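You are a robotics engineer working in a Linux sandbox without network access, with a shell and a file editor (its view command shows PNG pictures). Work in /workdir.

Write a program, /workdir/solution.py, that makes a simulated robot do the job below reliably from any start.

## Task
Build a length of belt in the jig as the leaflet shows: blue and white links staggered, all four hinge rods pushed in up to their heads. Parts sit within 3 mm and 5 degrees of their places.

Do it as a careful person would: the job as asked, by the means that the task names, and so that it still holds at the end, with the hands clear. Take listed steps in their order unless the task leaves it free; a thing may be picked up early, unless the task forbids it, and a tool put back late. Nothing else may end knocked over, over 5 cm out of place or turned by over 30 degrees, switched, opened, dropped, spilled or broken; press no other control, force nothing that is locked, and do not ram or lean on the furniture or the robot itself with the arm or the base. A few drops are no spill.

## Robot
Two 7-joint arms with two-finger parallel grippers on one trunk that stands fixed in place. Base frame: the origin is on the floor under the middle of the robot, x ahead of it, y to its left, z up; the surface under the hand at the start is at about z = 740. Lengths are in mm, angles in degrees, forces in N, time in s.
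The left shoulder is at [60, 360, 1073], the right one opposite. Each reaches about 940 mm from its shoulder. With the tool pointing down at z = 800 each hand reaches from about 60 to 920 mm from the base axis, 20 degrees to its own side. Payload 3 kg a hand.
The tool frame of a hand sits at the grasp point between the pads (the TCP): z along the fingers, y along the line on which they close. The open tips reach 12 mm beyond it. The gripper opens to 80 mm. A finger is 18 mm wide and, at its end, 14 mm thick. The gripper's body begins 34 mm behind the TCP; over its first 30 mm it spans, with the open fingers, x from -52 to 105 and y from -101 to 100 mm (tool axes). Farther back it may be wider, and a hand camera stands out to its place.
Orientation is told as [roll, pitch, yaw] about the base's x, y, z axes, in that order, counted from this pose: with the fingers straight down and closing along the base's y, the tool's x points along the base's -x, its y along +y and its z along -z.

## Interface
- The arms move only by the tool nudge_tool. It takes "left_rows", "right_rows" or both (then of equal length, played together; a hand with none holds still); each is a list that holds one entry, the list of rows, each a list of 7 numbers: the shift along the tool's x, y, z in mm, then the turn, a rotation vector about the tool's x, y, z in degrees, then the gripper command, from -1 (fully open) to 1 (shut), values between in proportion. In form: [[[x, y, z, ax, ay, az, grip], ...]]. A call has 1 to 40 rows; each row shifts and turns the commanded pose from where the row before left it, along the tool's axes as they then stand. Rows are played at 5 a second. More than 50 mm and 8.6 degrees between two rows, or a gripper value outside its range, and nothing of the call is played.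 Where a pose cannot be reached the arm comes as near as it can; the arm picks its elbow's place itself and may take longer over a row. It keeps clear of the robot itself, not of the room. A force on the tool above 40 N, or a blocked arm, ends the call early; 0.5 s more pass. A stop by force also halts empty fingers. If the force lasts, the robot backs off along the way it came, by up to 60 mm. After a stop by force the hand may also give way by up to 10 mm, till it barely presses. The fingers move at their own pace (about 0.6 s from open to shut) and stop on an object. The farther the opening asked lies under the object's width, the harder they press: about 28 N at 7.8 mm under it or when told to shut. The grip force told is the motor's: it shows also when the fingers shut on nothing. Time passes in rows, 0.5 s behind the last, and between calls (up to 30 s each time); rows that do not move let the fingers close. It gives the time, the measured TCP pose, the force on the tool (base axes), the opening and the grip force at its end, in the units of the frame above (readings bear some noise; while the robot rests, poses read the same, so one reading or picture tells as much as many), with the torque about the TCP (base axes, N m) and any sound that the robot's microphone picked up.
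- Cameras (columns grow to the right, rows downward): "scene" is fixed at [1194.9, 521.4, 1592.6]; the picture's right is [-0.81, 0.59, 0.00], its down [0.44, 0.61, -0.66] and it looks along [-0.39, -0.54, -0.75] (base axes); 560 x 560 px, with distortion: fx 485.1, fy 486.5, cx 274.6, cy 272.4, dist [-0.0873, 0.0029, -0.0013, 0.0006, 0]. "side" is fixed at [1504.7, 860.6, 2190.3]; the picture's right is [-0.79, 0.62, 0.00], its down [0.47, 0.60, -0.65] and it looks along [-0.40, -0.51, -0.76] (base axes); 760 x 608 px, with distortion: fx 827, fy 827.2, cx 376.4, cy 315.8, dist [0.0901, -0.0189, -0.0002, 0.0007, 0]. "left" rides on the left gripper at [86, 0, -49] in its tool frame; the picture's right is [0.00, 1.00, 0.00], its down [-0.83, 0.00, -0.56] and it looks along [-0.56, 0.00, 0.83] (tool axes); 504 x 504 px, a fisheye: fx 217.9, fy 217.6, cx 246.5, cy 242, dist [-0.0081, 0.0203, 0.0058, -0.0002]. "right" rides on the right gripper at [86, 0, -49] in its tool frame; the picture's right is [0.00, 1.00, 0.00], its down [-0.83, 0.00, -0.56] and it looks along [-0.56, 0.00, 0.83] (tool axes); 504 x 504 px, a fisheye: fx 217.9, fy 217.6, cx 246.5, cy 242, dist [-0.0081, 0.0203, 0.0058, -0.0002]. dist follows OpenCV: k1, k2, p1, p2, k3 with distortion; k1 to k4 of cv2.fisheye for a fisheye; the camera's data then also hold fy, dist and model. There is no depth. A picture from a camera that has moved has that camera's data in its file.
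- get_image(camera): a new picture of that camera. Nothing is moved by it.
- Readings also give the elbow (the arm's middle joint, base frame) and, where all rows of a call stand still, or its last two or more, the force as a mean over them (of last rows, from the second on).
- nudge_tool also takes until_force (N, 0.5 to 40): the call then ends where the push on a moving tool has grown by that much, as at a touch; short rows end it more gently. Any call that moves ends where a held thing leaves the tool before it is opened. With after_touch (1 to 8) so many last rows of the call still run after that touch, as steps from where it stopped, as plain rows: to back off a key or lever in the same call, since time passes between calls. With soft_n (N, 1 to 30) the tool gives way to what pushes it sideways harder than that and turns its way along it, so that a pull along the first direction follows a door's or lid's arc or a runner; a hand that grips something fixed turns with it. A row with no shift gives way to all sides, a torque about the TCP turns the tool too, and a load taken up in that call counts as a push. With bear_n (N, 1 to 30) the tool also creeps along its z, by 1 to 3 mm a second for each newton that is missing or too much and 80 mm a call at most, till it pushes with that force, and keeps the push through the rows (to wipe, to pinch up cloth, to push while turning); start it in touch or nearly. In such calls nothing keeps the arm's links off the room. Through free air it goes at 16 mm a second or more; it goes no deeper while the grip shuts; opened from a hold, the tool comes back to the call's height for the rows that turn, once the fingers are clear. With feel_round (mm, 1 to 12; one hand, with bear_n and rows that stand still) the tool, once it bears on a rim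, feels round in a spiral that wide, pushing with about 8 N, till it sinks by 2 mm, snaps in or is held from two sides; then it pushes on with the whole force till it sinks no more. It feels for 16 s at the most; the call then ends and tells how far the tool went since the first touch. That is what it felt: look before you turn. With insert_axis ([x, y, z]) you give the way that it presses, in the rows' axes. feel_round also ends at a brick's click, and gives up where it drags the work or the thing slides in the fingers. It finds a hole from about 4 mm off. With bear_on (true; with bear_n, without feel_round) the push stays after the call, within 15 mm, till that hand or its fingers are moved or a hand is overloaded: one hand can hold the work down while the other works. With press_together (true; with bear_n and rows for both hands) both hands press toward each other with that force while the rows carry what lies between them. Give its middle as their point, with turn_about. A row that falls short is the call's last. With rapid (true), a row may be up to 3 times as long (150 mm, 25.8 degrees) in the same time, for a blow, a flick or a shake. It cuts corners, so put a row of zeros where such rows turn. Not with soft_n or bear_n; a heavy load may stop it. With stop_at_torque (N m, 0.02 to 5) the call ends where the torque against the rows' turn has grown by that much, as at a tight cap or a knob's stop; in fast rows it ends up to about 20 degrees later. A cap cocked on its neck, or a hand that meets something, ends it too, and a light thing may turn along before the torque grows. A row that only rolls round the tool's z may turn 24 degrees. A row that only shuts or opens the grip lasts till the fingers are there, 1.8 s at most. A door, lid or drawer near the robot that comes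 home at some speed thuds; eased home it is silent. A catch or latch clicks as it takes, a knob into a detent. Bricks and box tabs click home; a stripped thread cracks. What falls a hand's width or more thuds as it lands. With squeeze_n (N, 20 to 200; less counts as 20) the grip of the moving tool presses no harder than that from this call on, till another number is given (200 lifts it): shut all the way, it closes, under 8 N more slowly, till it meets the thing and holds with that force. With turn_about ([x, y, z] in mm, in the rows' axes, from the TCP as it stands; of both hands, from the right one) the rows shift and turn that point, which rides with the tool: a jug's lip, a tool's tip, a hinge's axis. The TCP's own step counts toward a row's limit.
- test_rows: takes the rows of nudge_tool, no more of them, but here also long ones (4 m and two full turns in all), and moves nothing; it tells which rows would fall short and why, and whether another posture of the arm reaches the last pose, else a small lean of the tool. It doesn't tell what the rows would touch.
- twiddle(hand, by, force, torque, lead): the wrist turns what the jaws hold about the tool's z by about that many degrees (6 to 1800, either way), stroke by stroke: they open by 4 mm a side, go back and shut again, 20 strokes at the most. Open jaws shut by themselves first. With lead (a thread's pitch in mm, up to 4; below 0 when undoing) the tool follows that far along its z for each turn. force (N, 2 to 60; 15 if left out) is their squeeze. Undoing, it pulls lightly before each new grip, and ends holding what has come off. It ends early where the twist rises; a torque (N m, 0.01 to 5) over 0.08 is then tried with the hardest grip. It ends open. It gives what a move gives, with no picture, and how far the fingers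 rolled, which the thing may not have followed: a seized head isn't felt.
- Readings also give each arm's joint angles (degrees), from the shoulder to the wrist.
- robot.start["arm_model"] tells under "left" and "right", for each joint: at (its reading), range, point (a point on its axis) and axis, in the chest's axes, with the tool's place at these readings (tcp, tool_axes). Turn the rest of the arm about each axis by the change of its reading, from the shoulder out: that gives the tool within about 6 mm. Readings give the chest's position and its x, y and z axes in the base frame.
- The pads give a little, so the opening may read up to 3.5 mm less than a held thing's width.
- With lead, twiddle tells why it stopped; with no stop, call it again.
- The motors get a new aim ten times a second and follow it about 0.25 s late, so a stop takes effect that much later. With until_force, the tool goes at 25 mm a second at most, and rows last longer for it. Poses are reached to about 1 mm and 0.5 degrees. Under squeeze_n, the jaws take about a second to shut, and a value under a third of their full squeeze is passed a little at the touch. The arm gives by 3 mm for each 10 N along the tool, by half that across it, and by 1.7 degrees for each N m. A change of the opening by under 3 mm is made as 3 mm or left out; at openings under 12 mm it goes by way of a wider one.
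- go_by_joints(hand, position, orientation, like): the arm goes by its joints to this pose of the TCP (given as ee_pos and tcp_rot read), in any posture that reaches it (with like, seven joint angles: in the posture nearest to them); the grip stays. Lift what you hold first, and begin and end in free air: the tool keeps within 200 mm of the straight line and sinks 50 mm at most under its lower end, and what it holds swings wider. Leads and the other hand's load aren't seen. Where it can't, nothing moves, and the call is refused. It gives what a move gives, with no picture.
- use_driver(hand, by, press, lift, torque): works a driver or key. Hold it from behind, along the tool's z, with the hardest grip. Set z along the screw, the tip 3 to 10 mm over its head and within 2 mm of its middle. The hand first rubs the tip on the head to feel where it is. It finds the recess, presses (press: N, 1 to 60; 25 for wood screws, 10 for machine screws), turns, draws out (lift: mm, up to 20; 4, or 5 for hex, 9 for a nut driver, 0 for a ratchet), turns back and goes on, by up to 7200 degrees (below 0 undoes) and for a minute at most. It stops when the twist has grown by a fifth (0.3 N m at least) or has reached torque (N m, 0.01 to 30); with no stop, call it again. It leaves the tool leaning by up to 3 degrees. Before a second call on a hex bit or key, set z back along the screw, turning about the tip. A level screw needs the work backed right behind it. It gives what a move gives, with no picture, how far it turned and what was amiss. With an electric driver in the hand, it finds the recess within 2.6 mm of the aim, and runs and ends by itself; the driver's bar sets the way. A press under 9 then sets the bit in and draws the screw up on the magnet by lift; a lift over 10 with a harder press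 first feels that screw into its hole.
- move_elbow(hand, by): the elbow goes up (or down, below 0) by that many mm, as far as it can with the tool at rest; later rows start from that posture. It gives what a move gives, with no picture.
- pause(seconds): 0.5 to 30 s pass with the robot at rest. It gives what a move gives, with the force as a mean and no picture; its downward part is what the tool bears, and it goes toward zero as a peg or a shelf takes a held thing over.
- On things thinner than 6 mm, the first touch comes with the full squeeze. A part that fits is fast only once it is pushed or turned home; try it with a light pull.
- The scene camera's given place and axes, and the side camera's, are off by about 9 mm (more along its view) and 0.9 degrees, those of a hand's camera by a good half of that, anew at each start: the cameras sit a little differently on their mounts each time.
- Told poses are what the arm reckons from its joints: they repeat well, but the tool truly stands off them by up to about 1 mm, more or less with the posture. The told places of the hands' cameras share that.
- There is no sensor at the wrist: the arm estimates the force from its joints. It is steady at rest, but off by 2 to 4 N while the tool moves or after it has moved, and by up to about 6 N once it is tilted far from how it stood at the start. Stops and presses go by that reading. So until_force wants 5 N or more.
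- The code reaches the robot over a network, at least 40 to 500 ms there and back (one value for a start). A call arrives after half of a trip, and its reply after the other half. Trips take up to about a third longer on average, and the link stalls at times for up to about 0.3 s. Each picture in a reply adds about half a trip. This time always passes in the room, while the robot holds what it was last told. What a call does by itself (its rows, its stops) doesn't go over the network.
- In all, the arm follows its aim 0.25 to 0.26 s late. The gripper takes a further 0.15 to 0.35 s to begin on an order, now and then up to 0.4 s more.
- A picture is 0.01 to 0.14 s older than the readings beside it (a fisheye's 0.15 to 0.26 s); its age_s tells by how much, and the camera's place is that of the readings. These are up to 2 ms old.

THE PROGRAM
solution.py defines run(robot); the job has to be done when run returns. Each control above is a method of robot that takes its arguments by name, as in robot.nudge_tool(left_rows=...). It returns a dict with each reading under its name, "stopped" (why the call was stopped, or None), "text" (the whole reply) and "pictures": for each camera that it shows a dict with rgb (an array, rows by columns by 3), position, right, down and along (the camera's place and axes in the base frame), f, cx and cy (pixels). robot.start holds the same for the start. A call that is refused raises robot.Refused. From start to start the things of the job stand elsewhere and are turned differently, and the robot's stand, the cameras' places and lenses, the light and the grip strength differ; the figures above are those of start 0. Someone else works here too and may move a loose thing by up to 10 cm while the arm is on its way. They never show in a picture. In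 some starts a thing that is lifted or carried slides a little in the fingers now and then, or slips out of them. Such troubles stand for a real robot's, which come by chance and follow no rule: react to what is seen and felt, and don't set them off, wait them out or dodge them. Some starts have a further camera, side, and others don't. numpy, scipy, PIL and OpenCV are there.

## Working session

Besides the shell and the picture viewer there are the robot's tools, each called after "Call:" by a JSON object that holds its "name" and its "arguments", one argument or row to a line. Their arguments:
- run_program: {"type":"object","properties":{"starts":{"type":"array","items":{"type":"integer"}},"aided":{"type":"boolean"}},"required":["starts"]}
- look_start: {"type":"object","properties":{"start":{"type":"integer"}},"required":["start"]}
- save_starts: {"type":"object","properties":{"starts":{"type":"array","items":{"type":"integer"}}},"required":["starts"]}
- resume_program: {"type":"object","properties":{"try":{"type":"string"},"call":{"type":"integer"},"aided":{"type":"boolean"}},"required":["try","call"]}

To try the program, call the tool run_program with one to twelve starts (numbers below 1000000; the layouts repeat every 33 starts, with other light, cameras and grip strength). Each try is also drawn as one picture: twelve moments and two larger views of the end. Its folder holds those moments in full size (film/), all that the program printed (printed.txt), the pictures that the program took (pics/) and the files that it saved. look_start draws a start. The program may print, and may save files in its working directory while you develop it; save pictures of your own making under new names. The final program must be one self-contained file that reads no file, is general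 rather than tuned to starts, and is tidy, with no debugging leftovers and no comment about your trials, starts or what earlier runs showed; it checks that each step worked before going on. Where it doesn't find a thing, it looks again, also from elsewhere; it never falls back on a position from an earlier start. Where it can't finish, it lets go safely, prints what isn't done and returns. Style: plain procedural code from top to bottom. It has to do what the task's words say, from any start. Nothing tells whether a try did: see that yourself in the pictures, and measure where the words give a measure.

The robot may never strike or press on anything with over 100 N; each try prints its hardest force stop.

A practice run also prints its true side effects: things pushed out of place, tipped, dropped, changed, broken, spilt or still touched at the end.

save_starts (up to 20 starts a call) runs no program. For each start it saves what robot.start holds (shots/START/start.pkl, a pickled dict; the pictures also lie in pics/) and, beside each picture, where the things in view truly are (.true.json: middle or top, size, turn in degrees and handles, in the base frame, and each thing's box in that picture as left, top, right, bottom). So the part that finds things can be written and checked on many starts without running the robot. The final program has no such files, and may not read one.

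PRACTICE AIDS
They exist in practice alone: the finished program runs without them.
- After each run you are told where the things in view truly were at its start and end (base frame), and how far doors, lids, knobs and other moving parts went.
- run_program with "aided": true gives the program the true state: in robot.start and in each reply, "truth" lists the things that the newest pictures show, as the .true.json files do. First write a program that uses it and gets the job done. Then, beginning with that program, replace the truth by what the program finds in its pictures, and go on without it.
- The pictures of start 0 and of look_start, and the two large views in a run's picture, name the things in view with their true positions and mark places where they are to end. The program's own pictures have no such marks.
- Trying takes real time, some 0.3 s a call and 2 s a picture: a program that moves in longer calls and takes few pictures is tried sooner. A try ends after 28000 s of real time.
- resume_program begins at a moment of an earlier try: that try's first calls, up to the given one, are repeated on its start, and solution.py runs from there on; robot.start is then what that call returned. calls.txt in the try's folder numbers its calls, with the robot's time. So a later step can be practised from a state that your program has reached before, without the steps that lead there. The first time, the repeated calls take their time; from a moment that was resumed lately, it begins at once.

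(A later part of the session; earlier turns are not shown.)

```bash
cd /workdir/dev; ls -la; cat build.py; cat p1_vision.py
```

```text
total 248
drwxr-xr-x 2 agent agent  4096 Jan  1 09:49 .
drwxr-xr-x 8 agent agent  4096 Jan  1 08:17 ..
-rw-r--r-- 1 agent agent  1652 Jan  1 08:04 base.py
-rw-r--r-- 1 agent agent   404 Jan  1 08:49 build.py
-rw-r--r-- 1 agent agent  8353 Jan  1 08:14 fit.py
-rw-r--r-- 1 agent agent  1571 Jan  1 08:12 geo.py
-rw-r--r-- 1 agent agent 10814 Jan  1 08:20 layouts.pkl
-rw-r--r-- 1 agent agent   377 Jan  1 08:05 mont.py
-rw-r--r-- 1 agent agent  1322 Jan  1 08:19 off.py
-rw-r--r-- 1 agent agent 21508 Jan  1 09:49 p1_vision.py
-rw-r--r-- 1 agent agent 17713 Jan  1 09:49 p2_arm.py
-rw-r--r-- 1 agent agent  7424 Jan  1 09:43 p2_new.py
-rw-r--r-- 1 agent agent 15003 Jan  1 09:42 p2_old.py
-rw-r--r-- 1 agent agent 13698 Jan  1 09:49 p3_old.py
-rw-r--r-- 1 agent agent 13698 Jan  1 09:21 p3_robot.py
-rw-r--r-- 1 agent agent 12268 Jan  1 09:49 p4_old.py
-rw-r--r-- 1 agent agent 12268 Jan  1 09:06 p4_task.py
-rw-r--r-- 1 agent agent  1826 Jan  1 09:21 p9_debug.py
-rw-r--r-- 1 agent agent   929 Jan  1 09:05 show.py
-rw-r--r-- 1 agent agent   963 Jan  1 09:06 t_cal.py
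-rw-r--r-- 1 agent agent  1291 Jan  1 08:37 t_dbg.py
-rw-r--r-- 1 agent agent  1121 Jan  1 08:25 t_far.py
-rw-r--r-- 1 agent agent  1480 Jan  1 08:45 t_feat.py
-rw-r--r-- 1 agent agent  1539 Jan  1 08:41 t_find.py
-rw-r--r-- 1 agent agent  1716 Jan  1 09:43 t_gbj.py
-rw-r--r-- 1 agent agent   760 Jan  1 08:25 t_grip.py
-rw-r--r-- 1 agent agent  1702 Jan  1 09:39 t_ik.py
-rw-r--r-- 1 agent agent   592 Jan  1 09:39 t_j.py
-rw-r--r-- 1 agent agent  1321 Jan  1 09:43 t_kin.py
-rw-r--r-- 1 agent agent  1301 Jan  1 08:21 t_leaf.py
-rw-r--r-- 1 agent agent   339 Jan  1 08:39 t_map.py
-rw-r--r-- 1 agent agent  2488 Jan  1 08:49 t_plan.py
-rw-r--r-- 1 agent agent   683 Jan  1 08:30 t_prof.py
-rw-r--r-- 1 agent agent  1329 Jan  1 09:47 t_rod.py
-rw-r--r-- 1 agent agent   980 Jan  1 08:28 t_top.py
import sys
final=len(sys.argv)>1 and sys.argv[1]=='final'
s=''.join(open(f'/workdir/dev/{p}.py').read() for p in ['p1_vision','p2_arm','p3_robot','p4_task'])
if final: s=''.join(l for l in s.splitlines(True) if not l.rstrip().endswith('#DBG'))
else: s+=open('/workdir/dev/p9_debug.py').read()
compile(s,'solution.py','exec'); open('/workdir/solution.py','w').write(s); print(len(s.splitlines()),'lines')
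"""Builds a length of modular belt in its jig: eight links, row by row, then four hinge rods.

Everything is located by fitting edge models of the parts to the pictures of the hand cameras.
Poses are 4 x 4 matrices in the base frame (mm, degrees).  The jig's frame has its origin in the
middle of its floor, x towards the side where the rods go in and y from the first row to the last.
"""
import itertools
from types import SimpleNamespace

import cv2
import numpy as np
from numpy.linalg import inv, norm
from scipy.optimize import least_squares
from scipy.spatial import ConvexHull
from scipy.spatial.transform import Rotation

HANDS = ("left", "right")
TABLE = 740.0                       # height of the bench top
JIG_HEIGHT = 30.0                   # the jig's floor above the bench
PITCH = 38.0                        # from one row of the belt to the next
CELLS = {"blue": 4, "white": 2}     # knuckles on each side of a link
ROD_TIP = 156.0                     # from the middle of a rod's head to its tip
ROD_HOME = 82.6                     # x of the middle of a head that lies against the belt
ROD_REST = 19.0                     # a rod's axis above the bench, on the rest

# The leaflet's steps: colour, x and y of each link, then y of each hinge.
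LINK_PLACES = [("blue", -25, -57), ("white", 50, -57), ("white", -50, -19), ("blue", 25, -19),
               ("blue", -25, 19), ("white", 50, 19), ("white", -50, 57), ("blue", 25, 57)]
HINGES = [-38, 0, 38, 76]


# ---------------------------------------------------------------- poses

def frame(shift=(0, 0, 0), turn=(0, 0, 0)):
    """The pose given by a shift and a rotation vector."""
    pose = np.eye(4)
    pose[:3, :3] = Rotation.from_rotvec(np.array(turn, float), degrees=True).as_matrix()
    pose[:3, 3] = shift
    return pose


def flat(x, y, z, yaw=0.0):
    return frame((x, y, z), (0, 0, yaw))


def place(pose, points):
    return np.asarray(points, float) @ pose[:3, :3].T + pose[:3, 3]


def turn_of(pose):
    return Rotation.from_matrix(pose[:3, :3]).as_rotvec(degrees=True)


def yaw_of(pose):
    """The heading of a pose's x axis, taken from its y axis."""
    return np.degrees(np.arctan2(-pose[0, 1], pose[1, 1]))


def tilt_of(pose):
    return np.degrees(np.arccos(np.clip(pose[2, 2], -1, 1)))


def wrap(angle, period=360.0):
    return (angle + period / 2) % period - period / 2


def unit(vectors):
    return vectors / (norm(vectors, axis=-1, keepdims=True) + 1e-9)


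# ---------------------------------------------------------------- shapes of the things

def box(x0, x1, y0, y1, z0, z1):
    return np.array(list(itertools.product((x0, x1), (y0, y1), (z0, z1))), float)


def planes_of(solids):
    """The bounding planes of convex solids, repeated so that each solid has equally many."""
    planes = []
    for corners in solids:
        faces = ConvexHull(corners).equations
        planes.append(faces[np.unique(np.round(faces, 3) + 0.0, axis=0, return_index=True)[1]])
    most = max(map(len, planes))
    return np.array([faces[np.arange(most) % len(faces)] for faces in planes])


def heights(planes, points):
    """How far each point lies outside each plane of each solid."""
    return np.tensordot(points, planes[..., :3], (-1, -1)) + planes[..., 3]


def make_shape(solids, lines=(), plain=(), step=2.5):
    """Samples the edges of convex solids and of lines drawn on them.

    A line is (from, to, the face's normal, shade); shade -1 means that it is darker on its left.
    The plain solids only hide what is behind them.
    """
    planes = planes_of(list(solids) + list(plain))
    edges = []
    for corners in solids:
        hull = ConvexHull(corners)
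        for face, others in enumerate(hull.neighbors):
            for k, other in enumerate(others):
                n1, n2 = hull.equations[[face, other], :3]
                if other > face and n1 @ n2 < 0.9999:
                    edges.append((*corners[np.delete(hull.simplices[face], k)], n1, n2, 0))
    edges += [(np.array(a, float), np.array(b, float), n, n, shade) for a, b, n, shade in lines]
    samples = []
    for a, b, n1, n2, shade in edges:
        count = max(1, round(norm(b - a) / step))
        samples += [[*(a + t * (b - a)), *unit(b - a), *n1, *n2, shade] for t in (np.arange(count) + 0.5) / count]
    samples = np.array(samples)
    points, n1, n2 = samples[:, :3], samples[:, 6:9], samples[:, 9:12]
    bend = (n1 * n2).sum(1, keepdims=True)
    drawn = bend[:, 0] > 0.9999
    seam = np.zeros(len(points), bool)
    for a, b in ((n1, n2), (n2, n1)):
        seam |= (heights(planes, points + 0.3 * (a - unit(b - bend * a))).max(2) < -0.01).any(1)
    keep = drawn | ~seam
    return {"planes": planes, "points": points[keep], "along": samples[keep, 3:6], "n1": n1[keep], "n2": n2[keep],
            "shade": samples[keep, 12], "sharp": (drawn | (bend[:, 0] < 0.9))[keep]}


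def link_shape(cells):
    """A link: x along its rib, the origin in the middle of its underside."""
    half = 12.5 * cells - 0.45
    solids = [box(-half, half, -11.33, 11.33, 0, 14), box(2.9 - half, half - 2.9, -2.75, 2.75, 14, 27.4)]
    arc = np.radians(np.linspace(-90, 90, 10))
    knuckle = [(11.33, 0), (11.33, 14), *zip(19 + 6.9 * np.cos(arc), 7 + 7 * np.sin(arc))]
    squares = []
    for side in (-1, 1):
        for end in half - 25 * np.arange(cells):
            solids.append(np.array([(side * x, side * y, z) for x in (end - 11.6, end) for y, z in knuckle]))
        for x in 12.5 * (np.arange(2 * cells) - cells + 0.5):
            corners = [(x + 2.5 * i, 7.4 * side + 2.4 * j, 14) for i, j in ((-1, -1), (1, -1), (1, 1), (-1, 1))]
            squares += [(corners[k - 1], corners[k], (0, 0, 1), -1) for k in range(4)]
    return make_shape(solids, squares)


def jig_shape():
    def rail(x0, x1, y0, y1):
        return np.vstack([box(x0, x1, y0, y1, 0, 5.6), box(x0 + 2, x1 - 2, y0 + 2, y1 - 2, 6, 9)])

    x, y, up = 75.6, 83.6, (0, 0, 1)
    rails = [rail(-x - 12, -x, -y, y), rail(-x, x, -y - 12, -y), rail(-x, x - 12, y, y + 12)]
    posts = [rail(x, x + 10, row - 6, row + 6) for row in PITCH * (np.arange(4) - 1.5)]
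    return make_shape(rails + posts, plain=[box(-x - 10, x + 10, -y - 10, y + 10, -JIG_HEIGHT, -1)], step=3)


def rod_shape():
    """A rod: the origin in the middle of its head, the tip towards -x."""
    def turned(*rings):
        angles = np.arange(28) * np.pi / 14 + 0.01
        return np.array([(x, radius * np.cos(a), radius * np.sin(a)) for x, radius in rings for a in angles])

    return make_shape([turned((-7.7, 6.05), (7.7, 6.05)), turned((-7, 3.03), (-150, 3.03), (-155.6, 0.9))], step=4)


def leaflet_shape():
    """The leaflet's stand: the origin in the middle of its front foot, the face rising towards +y."""
    normal = (0, -0.891, 0.454)
    corners = [(-210, 0, 1), (210, 0, 1), (210, 135, 265), (-210, 135, 265)]
    outline = [(corners[k - 1], corners[k], normal, 0) for k in range(4)]
    stand = np.array(corners + [(-210, 193, 0), (210, 193, 0)], float)
    return make_shape([], outline, [stand - (0, -1, 1)], step=6)


SHAPES = {"blue": link_shape(4), "white": link_shape(2), "jig": jig_shape(), "rod": rod_shape(),
          "leaflet": leaflet_shape()}


def gripper_planes(opening):
    """What the gripper hides from its own camera, in the tool's frame."""
    gap = opening / 2
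    solids = [box(-30, 14, -102, 102, -100, -31.5)]
    for side in (-1, 1):
        solids.append(box(-10.5, 10.5, side * (gap - 1.5), side * (gap + 15.5), -10.5, 13))
        solids.append(np.vstack([box(-11, 11, side * (gap + 6), side * (gap + 16), -9, -7),
                                 box(-13, 13, side * (gap + 10), side * (gap + 30), -36, -22)]))
    return planes_of(solids)


# ---------------------------------------------------------------- pictures

def pixels(view, points):
    """Where points, given in the camera's frame, show in a fisheye picture."""
    radius = np.hypot(points[..., 0], points[..., 1]) + 1e-9
    angle = np.arctan2(radius, points[..., 2])
    scale = angle * np.polyval([*view["dist"][3::-1], 1], angle * angle) / radius
    return np.stack([view["f"] * scale * points[..., 0] + view["cx"],
                     view["fy"] * scale * points[..., 1] + view["cy"]], -1)


def in_picture(view, spots):
    rows, columns = view["image"].shape[:2]
    return ((np.hypot(spots[..., 0] - view["cx"], spots[..., 1] - view["cy"]) < 0.48 * columns)
            & (spots.min(-1) > 4) & (spots.max(-1) < rows - 5))


def sample(image, spots, how=cv2.INTER_LINEAR):
    spots = spots.astype(np.float32)
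    return cv2.remap(image, spots[..., 0], spots[..., 1], how)


def layer(view, kind):
    """The picture in which a thing's edges are sought: for a rod, one that shows only what is orange."""
    if kind != "rod":
        return view["image"]
    if "orange" not in view:
        red, green, _ = view["image"].transpose(2, 0, 1)
        balance = np.median((red / (green + 1))[green > 50])
        view["orange"] = np.dstack([np.maximum(red - balance * green, 0)] * 3).astype(np.float32)
    return view["orange"]


def hidden(planes, points, eye, grow=0.0):
    """Which of the points the solids hide from the eye."""
    start = heights(planes, points) - grow
    slope = heights(planes, eye) - grow - start
    cross = -start / np.where(abs(slope) < 1e-9, 1e-9, slope)
    enter = np.maximum(np.where(slope < 0, cross, 0).max(-1), 0)
    leave = np.minimum(np.where(slope >= 0, cross, 1).min(-1), 1)
    return (leave > enter).any(-1)


def in_sight(view, points, others=()):
    """Which points are in the picture, and hidden neither by the gripper nor by the other things."""
    seen = in_picture(view, pixels(view, place(inv(view["eye"]), points)))
    screens = [(view["gripper"], view["tool"])] + [(SHAPES[kind]["planes"], pose) for kind, pose in others]
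    for planes, pose in screens:
        back = inv(pose)
        seen[seen] = ~hidden(planes, place(back, points[seen]), place(back, view["eye"][:3, 3]), 0.3)
    return seen


def visible_edges(view, kind, pose, others=()):
    shape = SHAPES[kind]
    eye = place(inv(pose), view["eye"][:3, 3])
    sight = unit(eye - shape["points"])
    a, b = (sight * shape["n1"]).sum(1), (sight * shape["n2"]).sum(1)
    index = np.flatnonzero(np.where(shape["sharp"], np.maximum(a, b) > 0.05, a * b < 0))
    index = index[~hidden(shape["planes"], shape["points"][index], eye, -0.15)]
    return index[in_sight(view, place(pose, shape["points"][index]), others)]


def edges_in_picture(view, kind, pose, index):
    """Edge samples: their places in the camera's frame, pixels, normals and foreshortening."""
    relative = inv(view["eye"]) @ pose
    points = place(relative, SHAPES[kind]["points"][index])
    spots = pixels(view, points)
    tangents = pixels(view, points + 0.1 * SHAPES[kind]["along"][index] @ relative[:3, :3].T) - spots
    stretch = norm(tangents, axis=1) * norm(points, axis=1) / (0.1 * view["f"])
    return points, spots, unit(tangents)[:, ::-1] * (1, -1), stretch


def match_edges(view, kind, pose, index, reach):
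    """Looks up to reach pixels across each edge sample for the edge in the picture.

    Gives the offsets, their weights, and their gradients for a small move of the thing in its own frame.
    """
    points, spots, normals, stretch = edges_in_picture(view, kind, pose, index)
    steps = np.arange(-reach - 1, reach + 1.01, 0.5)
    across = spots[:, None] + steps[:, None] * normals[:, None]
    tangents = (normals[:, ::-1] * (1, -1))[:, None]
    profile = sum(sample(layer(view, kind), across + k * tangents, cv2.INTER_CUBIC) for k in (-1, 0, 1)) / 3
    change = profile[:, 2:] - profile[:, :-2]
    strength = norm(change, axis=2) * (SHAPES[kind]["shade"][index, None] * change.sum(2) >= 0)
    inner, steps = strength[:, 1:-1], steps[2:-2]
    peaks = (inner >= strength[:, :-2]) & (inner > strength[:, 2:])
    merit = peaks * np.minimum(inner, 40 + 0.2 * inner) * np.exp(-0.5 * (steps / (0.6 * reach)) ** 2)
    best, each = merit.argmax(1), np.arange(len(index))
    a, b, c = (strength[each, best + k] for k in range(3))
    offsets = steps[best] + 0.5 * np.clip(0.5 * (a - c) / np.minimum(a - 2 * b + c, -1e-6), -1, 1)
    weights = np.clip((b - 4) / 14, 0, 1) * (merit.max(1) > 0) * np.minimum(2 * stretch, 1)
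    pull = np.stack([((pixels(view, points + 0.01 * axis) - spots) * normals).sum(1) / 0.01 for axis in np.eye(3)], 1)
    own = pull @ (inv(view["eye"]) @ pose)[:3, :3]
    return offsets, weights, np.hstack([own, np.radians(np.cross(SHAPES[kind]["points"][index], own))])


LEVEL = (5, 5, 0.01, 0.01, 0.01, 5)     # how freely a thing that stands level may move in a fit
LOOSE = (5, 5, 5, 5, 5, 5)
ROLLING = (5, 5, 0.3, 0.01, 0.1, 5)


def fit(views, kind, pose, freedom=LEVEL, others=(), reaches=(4, 4, 3, 3, 2, 2, 2)):
    """Moves a thing's model onto its edges in the pictures; gives the pose and the share of edges that match."""
    moved, stiffness = np.zeros(6), 0.3 / np.array(freedom, float) ** 2
    for turn, reach in enumerate(reaches):
        if turn % 3 == 0:
            shown = [(view, visible_edges(view, kind, pose, others)) for view in views]
        if sum(len(index) for _, index in shown) < 25:
            return pose, 0.0
        matches = [match_edges(view, kind, pose, index, reach) for view, index in shown if len(index)]
        offsets, weights, slope = map(np.concatenate, zip(*matches))
        for repeat in range(2):
            weighted = slope.T * (weights / (1 + (offsets / (0.25 * reach)) ** 2)) ** 2
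            step = np.linalg.solve(weighted @ slope + np.diag(stiffness), weighted @ offsets - stiffness * moved)
            offsets, moved, pose = offsets - slope @ step, moved + step, pose @ frame(step[:3], step[3:])
    return pose, float(np.mean((abs(offsets) < 0.6) * np.minimum(2 * weights, 1)))


def edge_field(view, kind, blur):
    """For each pixel, the direction of the edges about it, as a vector at twice their angle."""
    if (kind, blur) not in view["fields"]:
        smooth = cv2.GaussianBlur(layer(view, kind), (0, 0), 0.7)
        gx, gy = (cv2.Sobel(smooth, cv2.CV_32F, k, 1 - k, scale=1 / 8) for k in (1, 0))
        xx, xy, yy = (gx * gx).sum(2), (gx * gy).sum(2), (gy * gy).sum(2)
        field = np.dstack([xx - yy, 2 * xy]) / (xx + yy + 60)[..., None]
        view["fields"][kind, blur] = cv2.GaussianBlur(field, (0, 0), blur)
    return view["fields"][kind, blur]


def search(views, kind, poses, radius, step, blur=1.0, others=()):
    """Tries the poses, each shifted over a level grid; gives the best shift of each, best first."""
    ticks = step * np.arange(-round(radius / step), round(radius / step) + 1)
    shifts = np.array([(x, y, 0) for x in ticks for y in ticks])
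    found = []
    for pose in poses:
        total, count = np.zeros(len(shifts)), 10
        for view in views:
            index = visible_edges(view, kind, pose, others)
            index = index[::1 + len(index) // 250]
            if len(index):
                points, _, normals, _ = edges_in_picture(view, kind, pose, index)
                doubled = np.stack([normals[:, 0] ** 2 - normals[:, 1] ** 2, 2 * normals.prod(1)], 1)
                spots = pixels(view, (points + (shifts @ view["eye"][:3, :3])[:, None]).astype(np.float32))
                total += (sample(edge_field(view, kind, blur), spots) * doubled).sum((1, 2))
                count += len(index)
        found.append((total.max() / count, frame(shifts[total.argmax()]) @ pose))
    return sorted(found, key=lambda entry: -entry[0])


# ---------------------------------------------------------------- the bench from above

MAP_STEP = 2.0
MAP = np.stack(np.meshgrid(np.arange(200, 1060, MAP_STEP), np.arange(-720, 720, MAP_STEP), indexing="ij"), -1)


def from_above(view, height, others=()):
    """The picture laid out on a level plane, its colours balanced on the bench; and where it shows that plane."""
    points = np.dstack([MAP, np.full(MAP.shape[:2], height)])
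    seen = in_sight(view, points[::4, ::4], others) & (norm(points[::4, ::4] - view["eye"][:3, 3], axis=2) < 700)
    seen = cv2.resize(seen.astype(np.uint8), MAP.shape[1::-1], interpolation=cv2.INTER_NEAREST) > 0
    colours = sample(view["image"], pixels(view, place(inv(view["eye"]), points))) + 4
    grey = colours[seen & (colours.min(2) > 0.65 * colours.max(2))]
    if len(grey):
        colours = colours / np.median(grey, axis=0)
    return colours.astype(np.float32), seen


def patches(mask, least, most):
    """The map's points of each connected patch whose area lies between least and most."""
    count, labels, stats, _ = cv2.connectedComponentsWithStats(mask.astype(np.uint8))
    return [MAP[labels == k] for k in range(1, count) if least <= stats[k, cv2.CC_STAT_AREA] * MAP_STEP ** 2 <= most]


def find_jig(views):
    """The green plate with rails on three sides and posts on the fourth."""
    found = []
    for view in views:
        colours, seen = from_above(view, TABLE + JIG_HEIGHT)
        green = seen & (colours[..., 1] > 1.15 * colours[..., 0]) & (colours[..., 1] > 1.05 * colours[..., 2])
        green = cv2.morphologyEx(green.astype(np.uint8), cv2.MORPH_OPEN, np.ones((9, 9), np.uint8))
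        for points in patches(green, 12000, 45000):
            (x, y), sides, angle = cv2.minAreaRect(points.astype(np.float32))
            if max(sides) < 260:
                poses = [flat(x, y, TABLE + JIG_HEIGHT, angle + quarter + a)
                         for quarter in (0, 90, 180, 270) for a in (-4, -2, 0, 2, 4)]
                for _, pose in search([view], "jig", poses, 24, 2)[:6]:
                    found.append(fit([view], "jig", pose, (5, 5, 3, 0.3, 0.3, 5)))
    return max(found, key=lambda entry: entry[1], default=(None, 0.0))


def find_leaflet(views, jig):
    """The leaflet stands behind the jig and faces it."""
    poses = [flat(*place(jig, (0, 250, 0))[:2], TABLE, yaw_of(jig) + a) for a in range(-30, 31, 2)]
    _, pose = search(views, "leaflet", poses, 168, 6, 2.5)[0]
    score, pose = search(views, "leaflet", [pose @ flat(0, 0, 0, a) for a in np.arange(-3, 3.1, 0.5)], 12, 2)[0]
    return pose, score


def tinted(colours, seen, kind):
    """Where the map has the colour of this kind of part."""
    red, green, blue = colours.transpose(2, 0, 1)
    if kind == "blue":
        return seen & (blue > 1.4 * red) & (blue > 1.25 * green)
    if kind == "rod":
        return seen & (red > 1.5 * blue) & (red > 1.2 * green)
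    grey = np.where(seen, colours.min(2), 1)
    ground = cv2.medianBlur(np.clip(80 * grey, 0, 255).astype(np.uint8), 51) / 80
    busy = cv2.morphologyEx(grey, cv2.MORPH_GRADIENT, np.ones((7, 7), np.uint8))
    bluish = cv2.dilate(tinted(colours, seen, "blue").astype(np.uint8), np.ones((7, 7), np.uint8)) > 0
    return seen & (grey > 1.06 * ground) & (busy > 0.25 * ground) & ~bluish


def best_fit(views, kind, poses, radius, others, freedom=LEVEL, tries=3):
    """Searches about the poses, then fits the most promising ones; gives the best pose and its quality."""
    distance = min(norm(view["eye"][:3, 3] - poses[0][:3, 3]) for view in views)
    step = max(distance / 150, radius / 14)
    found = search(views, kind, poses, radius, step, 1.0 if step * 150 < 1.3 * distance else 2.0, others)
    return max((fit(views, kind, pose, freedom, others) for _, pose in found[:tries]), key=lambda entry: entry[1])


def find_links(view, kind, height, others):
    """The links that stand upright at this height, each with the quality of its fit."""
    density = cv2.GaussianBlur(tinted(*from_above(view, height + 13, others), kind).astype(np.float32), (0, 0),
                               4 + 1.5 * CELLS[kind])
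    peaks = (density > 0.12) & (density == cv2.dilate(density, np.ones((21, 21), np.uint8)))
    peaks &= norm(MAP - view["eye"][:2, 3], axis=2) < 420
    found = [best_fit([view], kind, [flat(*spot, height, yaw) for yaw in range(0, 180, 9)], 20, others)
             for spot in MAP[peaks][np.argsort(-density[peaks])[:10]]]
    return [(pose, quality) for pose, quality in found
            if quality > 0.5 and in_sight(view, place(pose, SHAPES[kind]["points"][::9]), others).mean() > 0.75]


def lying_rod(head, direction, on_rest):
    yaw = np.degrees(np.arctan2(direction[1], direction[0]))
    return flat(*head, TABLE + ROD_REST, yaw) if on_rest else flat(*head, TABLE + 6, yaw) @ frame(turn=(0, -1.1, 0))


def find_rods(view, others):
    """The rods on the rest or on the bench, each with the quality of its fit."""
    found, eye = [], view["eye"][:3, 3]
    for points in patches(tinted(*from_above(view, TABLE + ROD_REST, others), "rod"), 500, 3500):
        middle = points.mean(0)
        direction = np.linalg.svd(points - middle, full_matrices=False)[2][0]
        lengths = (points - middle) @ direction
        if 125 < np.ptp(lengths) < 190:
            fits = []
            for on_rest, (side, end) in itertools.product((True, False), ((1, lengths.max()), (-1, lengths.min()))):
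                scale = 1 if on_rest else (eye[2] - TABLE - 5) / (eye[2] - TABLE - ROD_REST)
                head = eye[:2] + scale * (middle + (end - 8 * side) * direction - eye[:2])
                pose, quality = best_fit([view], "rod", [lying_rod(head, side * direction, on_rest)], 8, others, ROLLING)
                fits.append((pose, quality if on_rest else 0.95 * quality))
            found.append(max(fits, key=lambda entry: entry[1]))
    return [(pose, quality) for pose, quality in found if quality > 0.5]
```

```bash
cd /workdir/dev; cat p2_arm.py
```

```text
# ---------------------------------------------------------------- reach and clearance

SIDE = {"left": 1, "right": -1}
ARMS = {}                           # each arm's joints, as the robot tells them at the start
SWINGS = (0, 25, -25, 50)           # readings of the third joint to choose from; it turns the elbow outwards
DOWN = np.diag([-1.0, 1, -1, 1])
HALF_TURN = flat(0, 0, 0, 180)
MARGIN = 5.0                        # kept between the hand and what it passes; the arm keeps twice as much
HAND_POINTS = np.vstack([[(x, y, z) for x, z in ((-17, -36), (17, -36), (-31, -88), (31, -88))
                          for y in np.linspace(-102, 102, 11)],
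                         [(x, y, z) for x, z in ((73, -63), (91, -46), (109, -65)) for y in (-14, 14)],
                         box(-20, 20, -100, 100, -140, -60), box(-52, -28, -20, 20, -83, -43)])
# Balls that fill the arm: a joint, how far from it along its axis and along the next joint's, and the radius.
ARM_BALLS = np.array([(2, -200, 0, 60), (2, -140, 0, 60), (2, -80, 0, 60), (3, -55, 0, 58), (3, 0, 0, 58),
                      (3, 55, 0, 58), (4, -350, 0, 56), (4, -290, 0, 56), (4, -230, 0, 56), (4, -180, 45, 50),
                      (4, -130, 80, 36), (4, -70, 88, 36), (4, 0, 72, 55), (4, 0, 0, 55)])
BOUNDS = {"blue": box(-50, 50, -26, 26, 0, 28), "white": box(-25, 25, -26, 26, 0, 28),
          "rod": box(-ROD_TIP, 8, -6, 6, -6, 6), "rest": box(-150, -8, -20, 20, -ROD_REST, 1),
          "jig": box(-87, 87, -96, 96, -JIG_HEIGHT, 9),
          "leaflet": np.array([(x, y, z) for x in (-213, 213) for y, z in ((-3, 0), (135, 269), (197, 0))], float)}
UNDERSIDES = {kind: np.array([(x, y, BOUNDS[kind][0, 2]) for x in np.linspace(*BOUNDS[kind][[0, -1], 0], 7)
                              for y in BOUNDS[kind][[0, -1], 1]]) for kind in ("blue", "white", "rod")}
BOX_NORMALS = np.array([(1, 0, 0), (-1, 0, 0), (0, 1, 0), (0, -1, 0), (0, 0, 1)], float)
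LEAFLET_NORMALS = np.vstack([BOX_NORMALS[:2], unit(np.array(
    [(x, y, z) for x in (-1, 0, 1) for y, z in ((-0.89, 0.45), (-0.5, 0.87), (0, 1), (0.6, 0.8), (0.97, 0.22), (-1, 0), (1, 0))]))])


def tool_at(x, y, z, yaw, pitch=0.0, roll=0.0):
    """A pose of the tool; a pitch above zero raises the camera, and the roll is about the level x axis."""
    return flat(x, y, z, yaw) @ frame(turn=(roll, 0, 0)) @ frame(turn=(0, pitch, 0)) @ DOWN


def raised(pose, height):
    return frame((0, 0, height)) @ pose


def shoulder_of(hand):
    return np.array([60.0, 360.0 * SIDE[hand], 1073.0])


def read_arm(reading, hand):
    told, chest = reading["arm_model"][hand], frame(reading["chest position"])
    tool = frame(told["tcp"])
    for pose, axes in ((chest, reading["chest axes"]), (tool, told["tool_axes"])):
        pose[:3, :3] = Rotation.from_matrix(np.transpose(axes)).as_matrix()
    return SimpleNamespace(at=np.array(told["at"]), limits=np.transpose(told["range"]), tool=chest @ tool,
                           points=place(chest, told["point"]), axes=unit(np.array(told["axis"]) @ chest[:3, :3].T))


def chain(hand, angles):
    """For each set of joint angles: the tool's pose, a point on each joint's axis, and those axes."""
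    arm = ARMS[hand]
    turns = Rotation.from_rotvec(((angles - arm.at)[..., None] * arm.axes).reshape(-1, 3), degrees=True)
    moves = np.tile(np.eye(4), (len(angles), 7, 1, 1))
    moves[..., :3, :3] = turns.as_matrix().reshape(-1, 7, 3, 3)
    moves[..., :3, 3] = arm.points - np.einsum("nkij,kj->nki", moves[..., :3, :3], arm.points)
    for k in range(1, 7):
        moves[:, k] = moves[:, k - 1] @ moves[:, k]
    points, axes = (np.einsum("nkij,kj->nki", moves[..., :3, :3], vectors) for vectors in (arm.points, arm.axes))
    return moves[:, 6] @ arm.tool, points + moves[..., :3, 3], axes


def heading_of(hand, points):
    """In which direction the points lie from the shoulder."""
    ahead = points - shoulder_of(hand)
    return np.degrees(np.arctan2(ahead[..., 1], ahead[..., 0]))


def joints_for(hand, tools, swing):
    """The joint angles that take the tool to each pose, and by how much they miss it."""
    heading = heading_of(hand, tools[:, :3, 3] - 150 * tools[:, :3, 2])
    angles, misses = np.tile((0.0, 45, 0, 90, 0, 50, 0), (len(tools), 1)), np.zeros(len(tools))
    angles[:, 0], angles[:, 2] = -SIDE[hand] * heading - 0.6 * swing, swing
    angles[:, 6] = SIDE[hand] * (np.degrees(np.arctan2(-tools[:, 0, 1], tools[:, 1, 1])) - heading)
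    free, going = [0, 1, 3, 4, 5, 6], np.arange(len(tools))
    for repeat in range(12):
        now, points, axes = chain(hand, angles[going])
        turns = Rotation.from_matrix(tools[going, :3, :3] @ now[:, :3, :3].transpose(0, 2, 1)).as_rotvec()
        errors = np.hstack([tools[going, :3, 3] - now[:, :3, 3], 300 * turns])
        slopes = np.dstack([np.cross(axes, now[:, None, :3, 3] - points), 300 * axes])[:, free]
        steps = np.linalg.solve(slopes @ slopes.transpose(0, 2, 1) + 60 * np.eye(6), slopes @ errors[..., None])[..., 0]
        angles[going[:, None], free] += np.degrees(steps) / np.maximum(abs(steps).max(1, keepdims=True) / 0.5, 1)
        angles[:, 6] = wrap(angles[:, 6] + 45) - 45
        angles, misses[going] = np.clip(angles, *ARMS[hand].limits), norm(errors, axis=1)
        going = going[misses[going] > 0.5]
        if not len(going):
            break
    return angles, misses


def strain(hand, angles, misses):
    """How awkward each posture is: 0 is easy, infinite is out of reach."""
    slack = np.minimum(angles - ARMS[hand].limits[0], ARMS[hand].limits[1] - angles).min(1)
    cost = (np.maximum(62 - angles[:, 3], 0) ** 2 / 15 + np.maximum(24 - slack, 0) + np.maximum(20 - angles[:, 5], 0)
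            + np.maximum(abs(angles[:, 4]) - 70, 0) + 0.4 * abs(angles[:, 2]))
    return np.where((misses > 1) | (slack < 4) | (angles[:, 3] < 35), np.inf, cost)


def solids_of(things):
    """The things' outer bounds, as planes in the base frame that face upwards or sideways."""
    solids = []
    for kind, pose in things:
        corners = place(pose, BOUNDS[kind])
        normals = (LEAFLET_NORMALS if kind == "leaflet" else BOX_NORMALS) @ flat(0, 0, 0, yaw_of(pose))[:3, :3].T
        solids.append(np.c_[normals, -(normals @ corners.T).max(1)])
    return solids


def room_at(solids, points):
    """How far each point lies outside the nearest solid."""
    return np.min([heights(planes, np.array(points)).max(-1) for planes in solids], 0)


def lift_needed(hand, angles, solids, carried=(), spare=MARGIN):
    """How far each posture must rise for the arm, the hand and the carried points to clear the bench and the solids."""
    tools, joints, axes = chain(hand, angles)
    own = np.vstack([box(0, 0, 0, 0, -250, -150)[:2], HAND_POINTS, *carried])
    joint, along, across, radius = ARM_BALLS.T
    axes[:, ::2] *= -SIDE[hand]     # the left arm's rolling joints count the other way round
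    points = np.hstack([joints[:, joint] + along[:, None] * axes[:, joint] + across[:, None] * axes[:, joint + 1],
                        own @ tools[:, :3, :3].transpose(0, 2, 1) + tools[:, None, :3, 3]])
    room = MARGIN + np.concatenate([radius + spare, (50, 50), np.zeros(len(own) - 2)])
    lifts = TABLE + room - points[..., 2]
    for planes in solids:
        over = ((room[:, None] - heights(planes, points)) / np.maximum(planes[:, 2], 1e-6)).min(-1)
        lifts = np.maximum(lifts, np.minimum(over, 400))
    return lifts.max(1)


def effort(hand, tools, solids, swings=SWINGS):
    """The strain of working at each pose and of standing above it; infinite where there is no room."""
    tools = np.array(tools)
    best = np.full(len(tools), np.inf)
    near = norm(tools[:, :3, 3] - 207 * tools[:, :3, 2] - shoulder_of(hand), axis=1) < 808
    for swing in swings:
        todo = np.flatnonzero(near & (best > 0.4 * abs(swing)))
        if len(todo):
            angles, misses = joints_for(hand, tools[todo], swing)
            cost = np.maximum(strain(hand, angles, misses), strain(hand, *joints_for(hand, raised(tools[todo], 45), swing)))
            better = cost < best[todo]
            todo, angles, cost = todo[better], angles[better], cost[better]
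        if len(todo):
            lifts = lift_needed(hand, angles, solids)
            cost += np.clip(lift_needed(hand, angles, solids[:2], spare=35), 0, 30)
            best[todo] = np.minimum(best[todo], cost + np.where(lifts > 2.5, np.inf, 2 * np.maximum(lifts + 3, 0)))
    return best


def station(hand, tool, angles):
    """A tool's pose as its place, its yaw wound the way the wrist is, its lean, and the elbow's swing."""
    wound = heading_of(hand, tool[:3, 3]) + SIDE[hand] * angles[6]
    yaw = wound + wrap(yaw_of(tool) - wound)
    return np.array([*tool[:3, 3], yaw, *turn_of(flat(0, 0, 0, -yaw) @ tool @ DOWN), angles[2]])


def poses_between(stations):
    """Poses in small steps from station to station, and the swing at each."""
    line = [stations[:1]]
    for a, b in zip(stations, stations[1:]):
        count = max(norm(b[:3] - a[:3]) / 24, (abs(b[3] - a[3]) + norm(b[4:] - a[4:])) / 8, 1)
        line.append(np.linspace(a, b, 1 + int(np.ceil(count)))[1:])
    line = np.vstack(line)
    yaws, leans = (Rotation.from_rotvec(turns, degrees=True) for turns in (line[:, 3:4] * (0, 0, 1), line[:, 4:7]))
    poses = np.tile(np.eye(4), (len(line), 1, 1))
    poses[:, :3, :3], poses[:, :3, 3] = (yaws * leans).as_matrix(), line[:, :3]
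    return poses @ DOWN, line[:, 7]


def route(hand, a, b, solids, carried):
    """The poses and joint angles of a way that rises just enough over what is low and goes round what is tall."""
    spots = [(x, SIDE[hand] * y, min(a[2], b[2])) for x in range(400, 801, 80) for y in range(-100, 501, 100)]
    ways = [[a, b]] + [[a, np.r_[spot, a[3:]], np.r_[spot, b[3:]], b] for spot in [a[:3], b[:3]] + spots]
    ways += [[a, np.r_[spot, (a[3:] + b[3:]) / 2], b] for spot in spots]
    best = (np.inf, None, None)
    for stations in sorted(ways, key=lambda way: norm(np.diff(way, axis=0)[:, :3], axis=1).sum()):
        poses, swings = poses_between(np.array(stations))
        if 4 * len(poses) >= best[0]:
            continue
        steps = np.maximum(abs(np.arange(len(poses)) - np.arange(len(poses))[:, None]) - 1, 0)
        for repeat in range(5):
            angles, misses = joints_for(hand, poses, swings)
            lifts = lift_needed(hand, angles, solids, carried)
            if lifts.max() < 1 or repeat == 4:
                break
            poses[:, 2, 3] += np.maximum((lifts - 14 * steps).max(1), 0)
        extra = max(poses[:, 2, 3].max() - max(a[2], b[2], TABLE + 110), 0)
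        faults = (misses > 3).sum() + 5 * (lifts > 3).sum() + 5 * (abs(np.diff(angles, axis=0)).max(1) > 30).sum()
        best = min(best, (4 * len(poses) + 2 * extra + 100 * faults, poses, angles), key=lambda entry: entry[0])
        if not extra and not faults:
            break
    return best[1:]


# ---------------------------------------------------------------- ways to hold things
# A grip is the tool's pose in the frame of the thing that it holds.

def rib_grip(pitch, offset=0.0, skew=0.0, roll=0.0):
    """The fingertips astride a link's rib, just above its body."""
    angle = np.radians(pitch)
    return tool_at(offset, 0, 15.8 + 12 * np.cos(angle) + 9 * abs(np.sin(angle)) + 0.3 * abs(roll), skew, pitch, roll)


def head_grip(lean, roll, height):
    """The fingers on a rod's head, leaning towards its tip; the camera looks along the rod from behind."""
    return frame(turn=(roll, 0, 0)) @ tool_at(1, 0, height, 180, -lean)


def head_push(lean, roll, yaw):
    """The edge of the shut fingertips against the back of a rod's head."""
    side = 1 if yaw == 0 else -1
    return frame(turn=(roll, 0, 0)) @ tool_at(8, 0, -2.5, yaw, side * lean) @ frame((-9 * side, 0, -12))


def cheapest(plans):
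    return min(plans, key=lambda plan: plan.cost, default=SimpleNamespace(cost=np.inf))


def plan_transfers(links, goal, solids):
    """For each link, the easiest way to take it to the goal in one grip."""
    starts, ends = np.array([[link, link @ HALF_TURN] for link in links]), np.array([goal, goal @ HALF_TURN])
    plans = [[] for _ in links]
    for hand, pitch in itertools.product(HANDS, (0, -9, 9, -17, 17, -24, 24)):
        grip = rib_grip(pitch)
        laying = effort(hand, ends @ grip, solids) + abs(pitch)
        if laying.min() < np.inf:
            taking = effort(hand, starts.reshape(-1, 4, 4) @ grip, solids).reshape(-1, 2)
            for k, costs in enumerate(taking):
                plans[k].append(SimpleNamespace(
                    cost=costs.min() + laying.min() + norm(links[k][:3, 3] - shoulder_of(hand)) / 50, hand=hand,
                    start=starts[k, costs.argmin()], grip=grip, hold=grip, end=ends[laying.argmin()], opening=24))
    return [cheapest(options) for options in plans]


def outline_of(kind):
    return np.array([(x, y, 5) for x in 12.5 * np.arange(-CELLS[kind], CELLS[kind] + 1, 2) for y in (-25, 0, 25)])


def awkward_grips(kind, link, solids):
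    """Grips for a link that lies far off or hemmed in, the easiest first.

    The fingers may come askew to the rib: they turn the link as they shut.
    """
    far = 12.5 * CELLS[kind] - 13
    skews = (0, 20, -20, 38, -38, 55, -55) + ((70, -70) if kind == "white" else ())
    choices = list(itertools.product((0, -15, -25, -32, 15, 22, 27, 32, 37, 43), (0, far, -far), skews, (0, 10, -10)))
    grips, plans = np.array([rib_grip(*choice) for choice in choices]), []
    for hand, start in itertools.product(HANDS, (link, link @ HALF_TURN)):
        costs = effort(hand, start @ grips, solids) + abs(np.array(choices)) @ (1, 0.4, 0.6, 5)
        for k in np.argsort(costs)[:30]:
            pitch, offset, skew, _ = choices[k]
            turned = place(start @ flat(offset, 0, 0, skew) @ flat(-offset, 0, 0), outline_of(kind))
            squeeze = max(1 - room_at(solids, turned).min(), 0) if skew else 0
            opening = min(22 + 18 * abs(np.tan(np.radians(skew))) + abs(skew) / 6, 66)
            plans.append(SimpleNamespace(cost=costs[k] + 10 * squeeze, hand=hand, start=start, grip=grips[k],
                                         hold=rib_grip(pitch, offset), opening=opening))
    return sorted((plan for plan in plans if plan.cost < np.inf), key=lambda plan: plan.cost)


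def free_spots(kind, link, goal, jig, solids):
    """Poses on the bench where a link may be set down, each with the cost of going on from there to the goal."""
    spots = place(jig, [(x, y, -JIG_HEIGHT) for x in range(-420, 421, 28) for y in range(-196, 197, 28)])
    spots = spots[np.min([norm(spots - shoulder_of(hand), axis=1) for hand in HANDS], 0) < 850]
    ends = np.array([flat(*spot, yaw) for spot in spots for yaw in range(0, 180, 45)])
    room = room_at(solids, outline_of(kind) @ ends[:, :3, :3].transpose(0, 2, 1) + ends[:, None, :3, 3]).min(1)
    costs = norm(ends[:, :3, 3] - link[:3, 3], axis=1) / 12 + np.maximum(30 - room, 0)
    free = np.flatnonzero(room > 14)
    free = free[np.argsort(costs[free])[:750:3]]
    costs = costs[free] + [min(plan.cost, 200) for plan in plan_transfers(ends[free], goal, solids)]
    return np.concatenate([ends[free], ends[free] @ HALF_TURN]), np.tile(costs, 2)


def best_spot(hand, tool, hold, spots, solids):
    """Of the free spots, the best for a hand that stands at this pose with this hold, and its cost."""
    ends, costs = spots
    turns = np.array([joints_for(hand, tools, 0)[0][:, 6] for tools in (ends @ hold, np.array([tool] * len(ends)))])
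    costs = costs + effort(hand, ends @ hold, solids) + abs(turns[0] - turns[1]) / 8
    return ends[costs.argmin()], costs.min()


def plan_fetch(kind, link, goal, jig, solids):
    """A way to set a link down on a free spot from which it can be taken to the goal."""
    plans = awkward_grips(kind, link, solids)[:12]
    spots = plans and free_spots(kind, link, goal, jig, solids)
    for plan in plans:
        plan.end, onward = best_spot(plan.hand, plan.start @ plan.grip, plan.hold, spots, solids)
        plan.cost += onward
    return cheapest(plans)


def plan_rod(rod, hinge, solids):
    """The easiest way to take a rod by its head and to bring it in along the hinge line."""
    plans, rolls = [], np.array([0, 6, -6, 12, -12, 18, -18, 24, -24])
    on_rest = abs(rod[2, 3] - TABLE - ROD_REST) < 5
    for hand, lean in itertools.product(HANDS, (14, 20, 8, 26)):
        grips = np.array([head_grip(lean, roll, 4 if on_rest else 8.5) for roll in rolls])
        taking = effort(hand, rod @ grips[:5], solids) + abs(rolls[:5]) * (1 if on_rest else 5)
        threading = abs(rolls) + np.max([effort(hand, hinge @ flat(x, 0, 0) @ grips, solids) for x in (20, 90, 170)], 0)
        plans.append(SimpleNamespace(
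            cost=taking.min() + threading.min() + abs(lean - 14) + norm(rod[:3, 3] - shoulder_of(hand)) / 50,
            hand=hand, start=rod, grip=grips[taking.argmin()], hold=grips[taking.argmin()],
            roll=rolls[threading.argmin()], opening=21))
    return cheapest(plans)


def plan_push(hinge, gap, solids, used):
    """The easiest way to push a rod home, with the hand that was used last if that will do."""
    choices = list(itertools.product((5, 14, 22, 30), (0, 6, -6, 12, -12, 18, -18, 24, -24), (180, 0)))
    grips, plans = np.array([head_push(*choice) for choice in choices]), []
    for hand in HANDS:
        costs = np.max([effort(hand, hinge @ flat(x, 0, 0) @ grips, solids) for x in (-3, gap + 12)], 0)
        costs += abs(np.array(choices)) @ (0.5, 1, -0.1) + 30 * (hand != used)
        plans.append(SimpleNamespace(cost=costs.min(), hand=hand, grip=grips[costs.argmin()]))
    return cheapest(plans)
```

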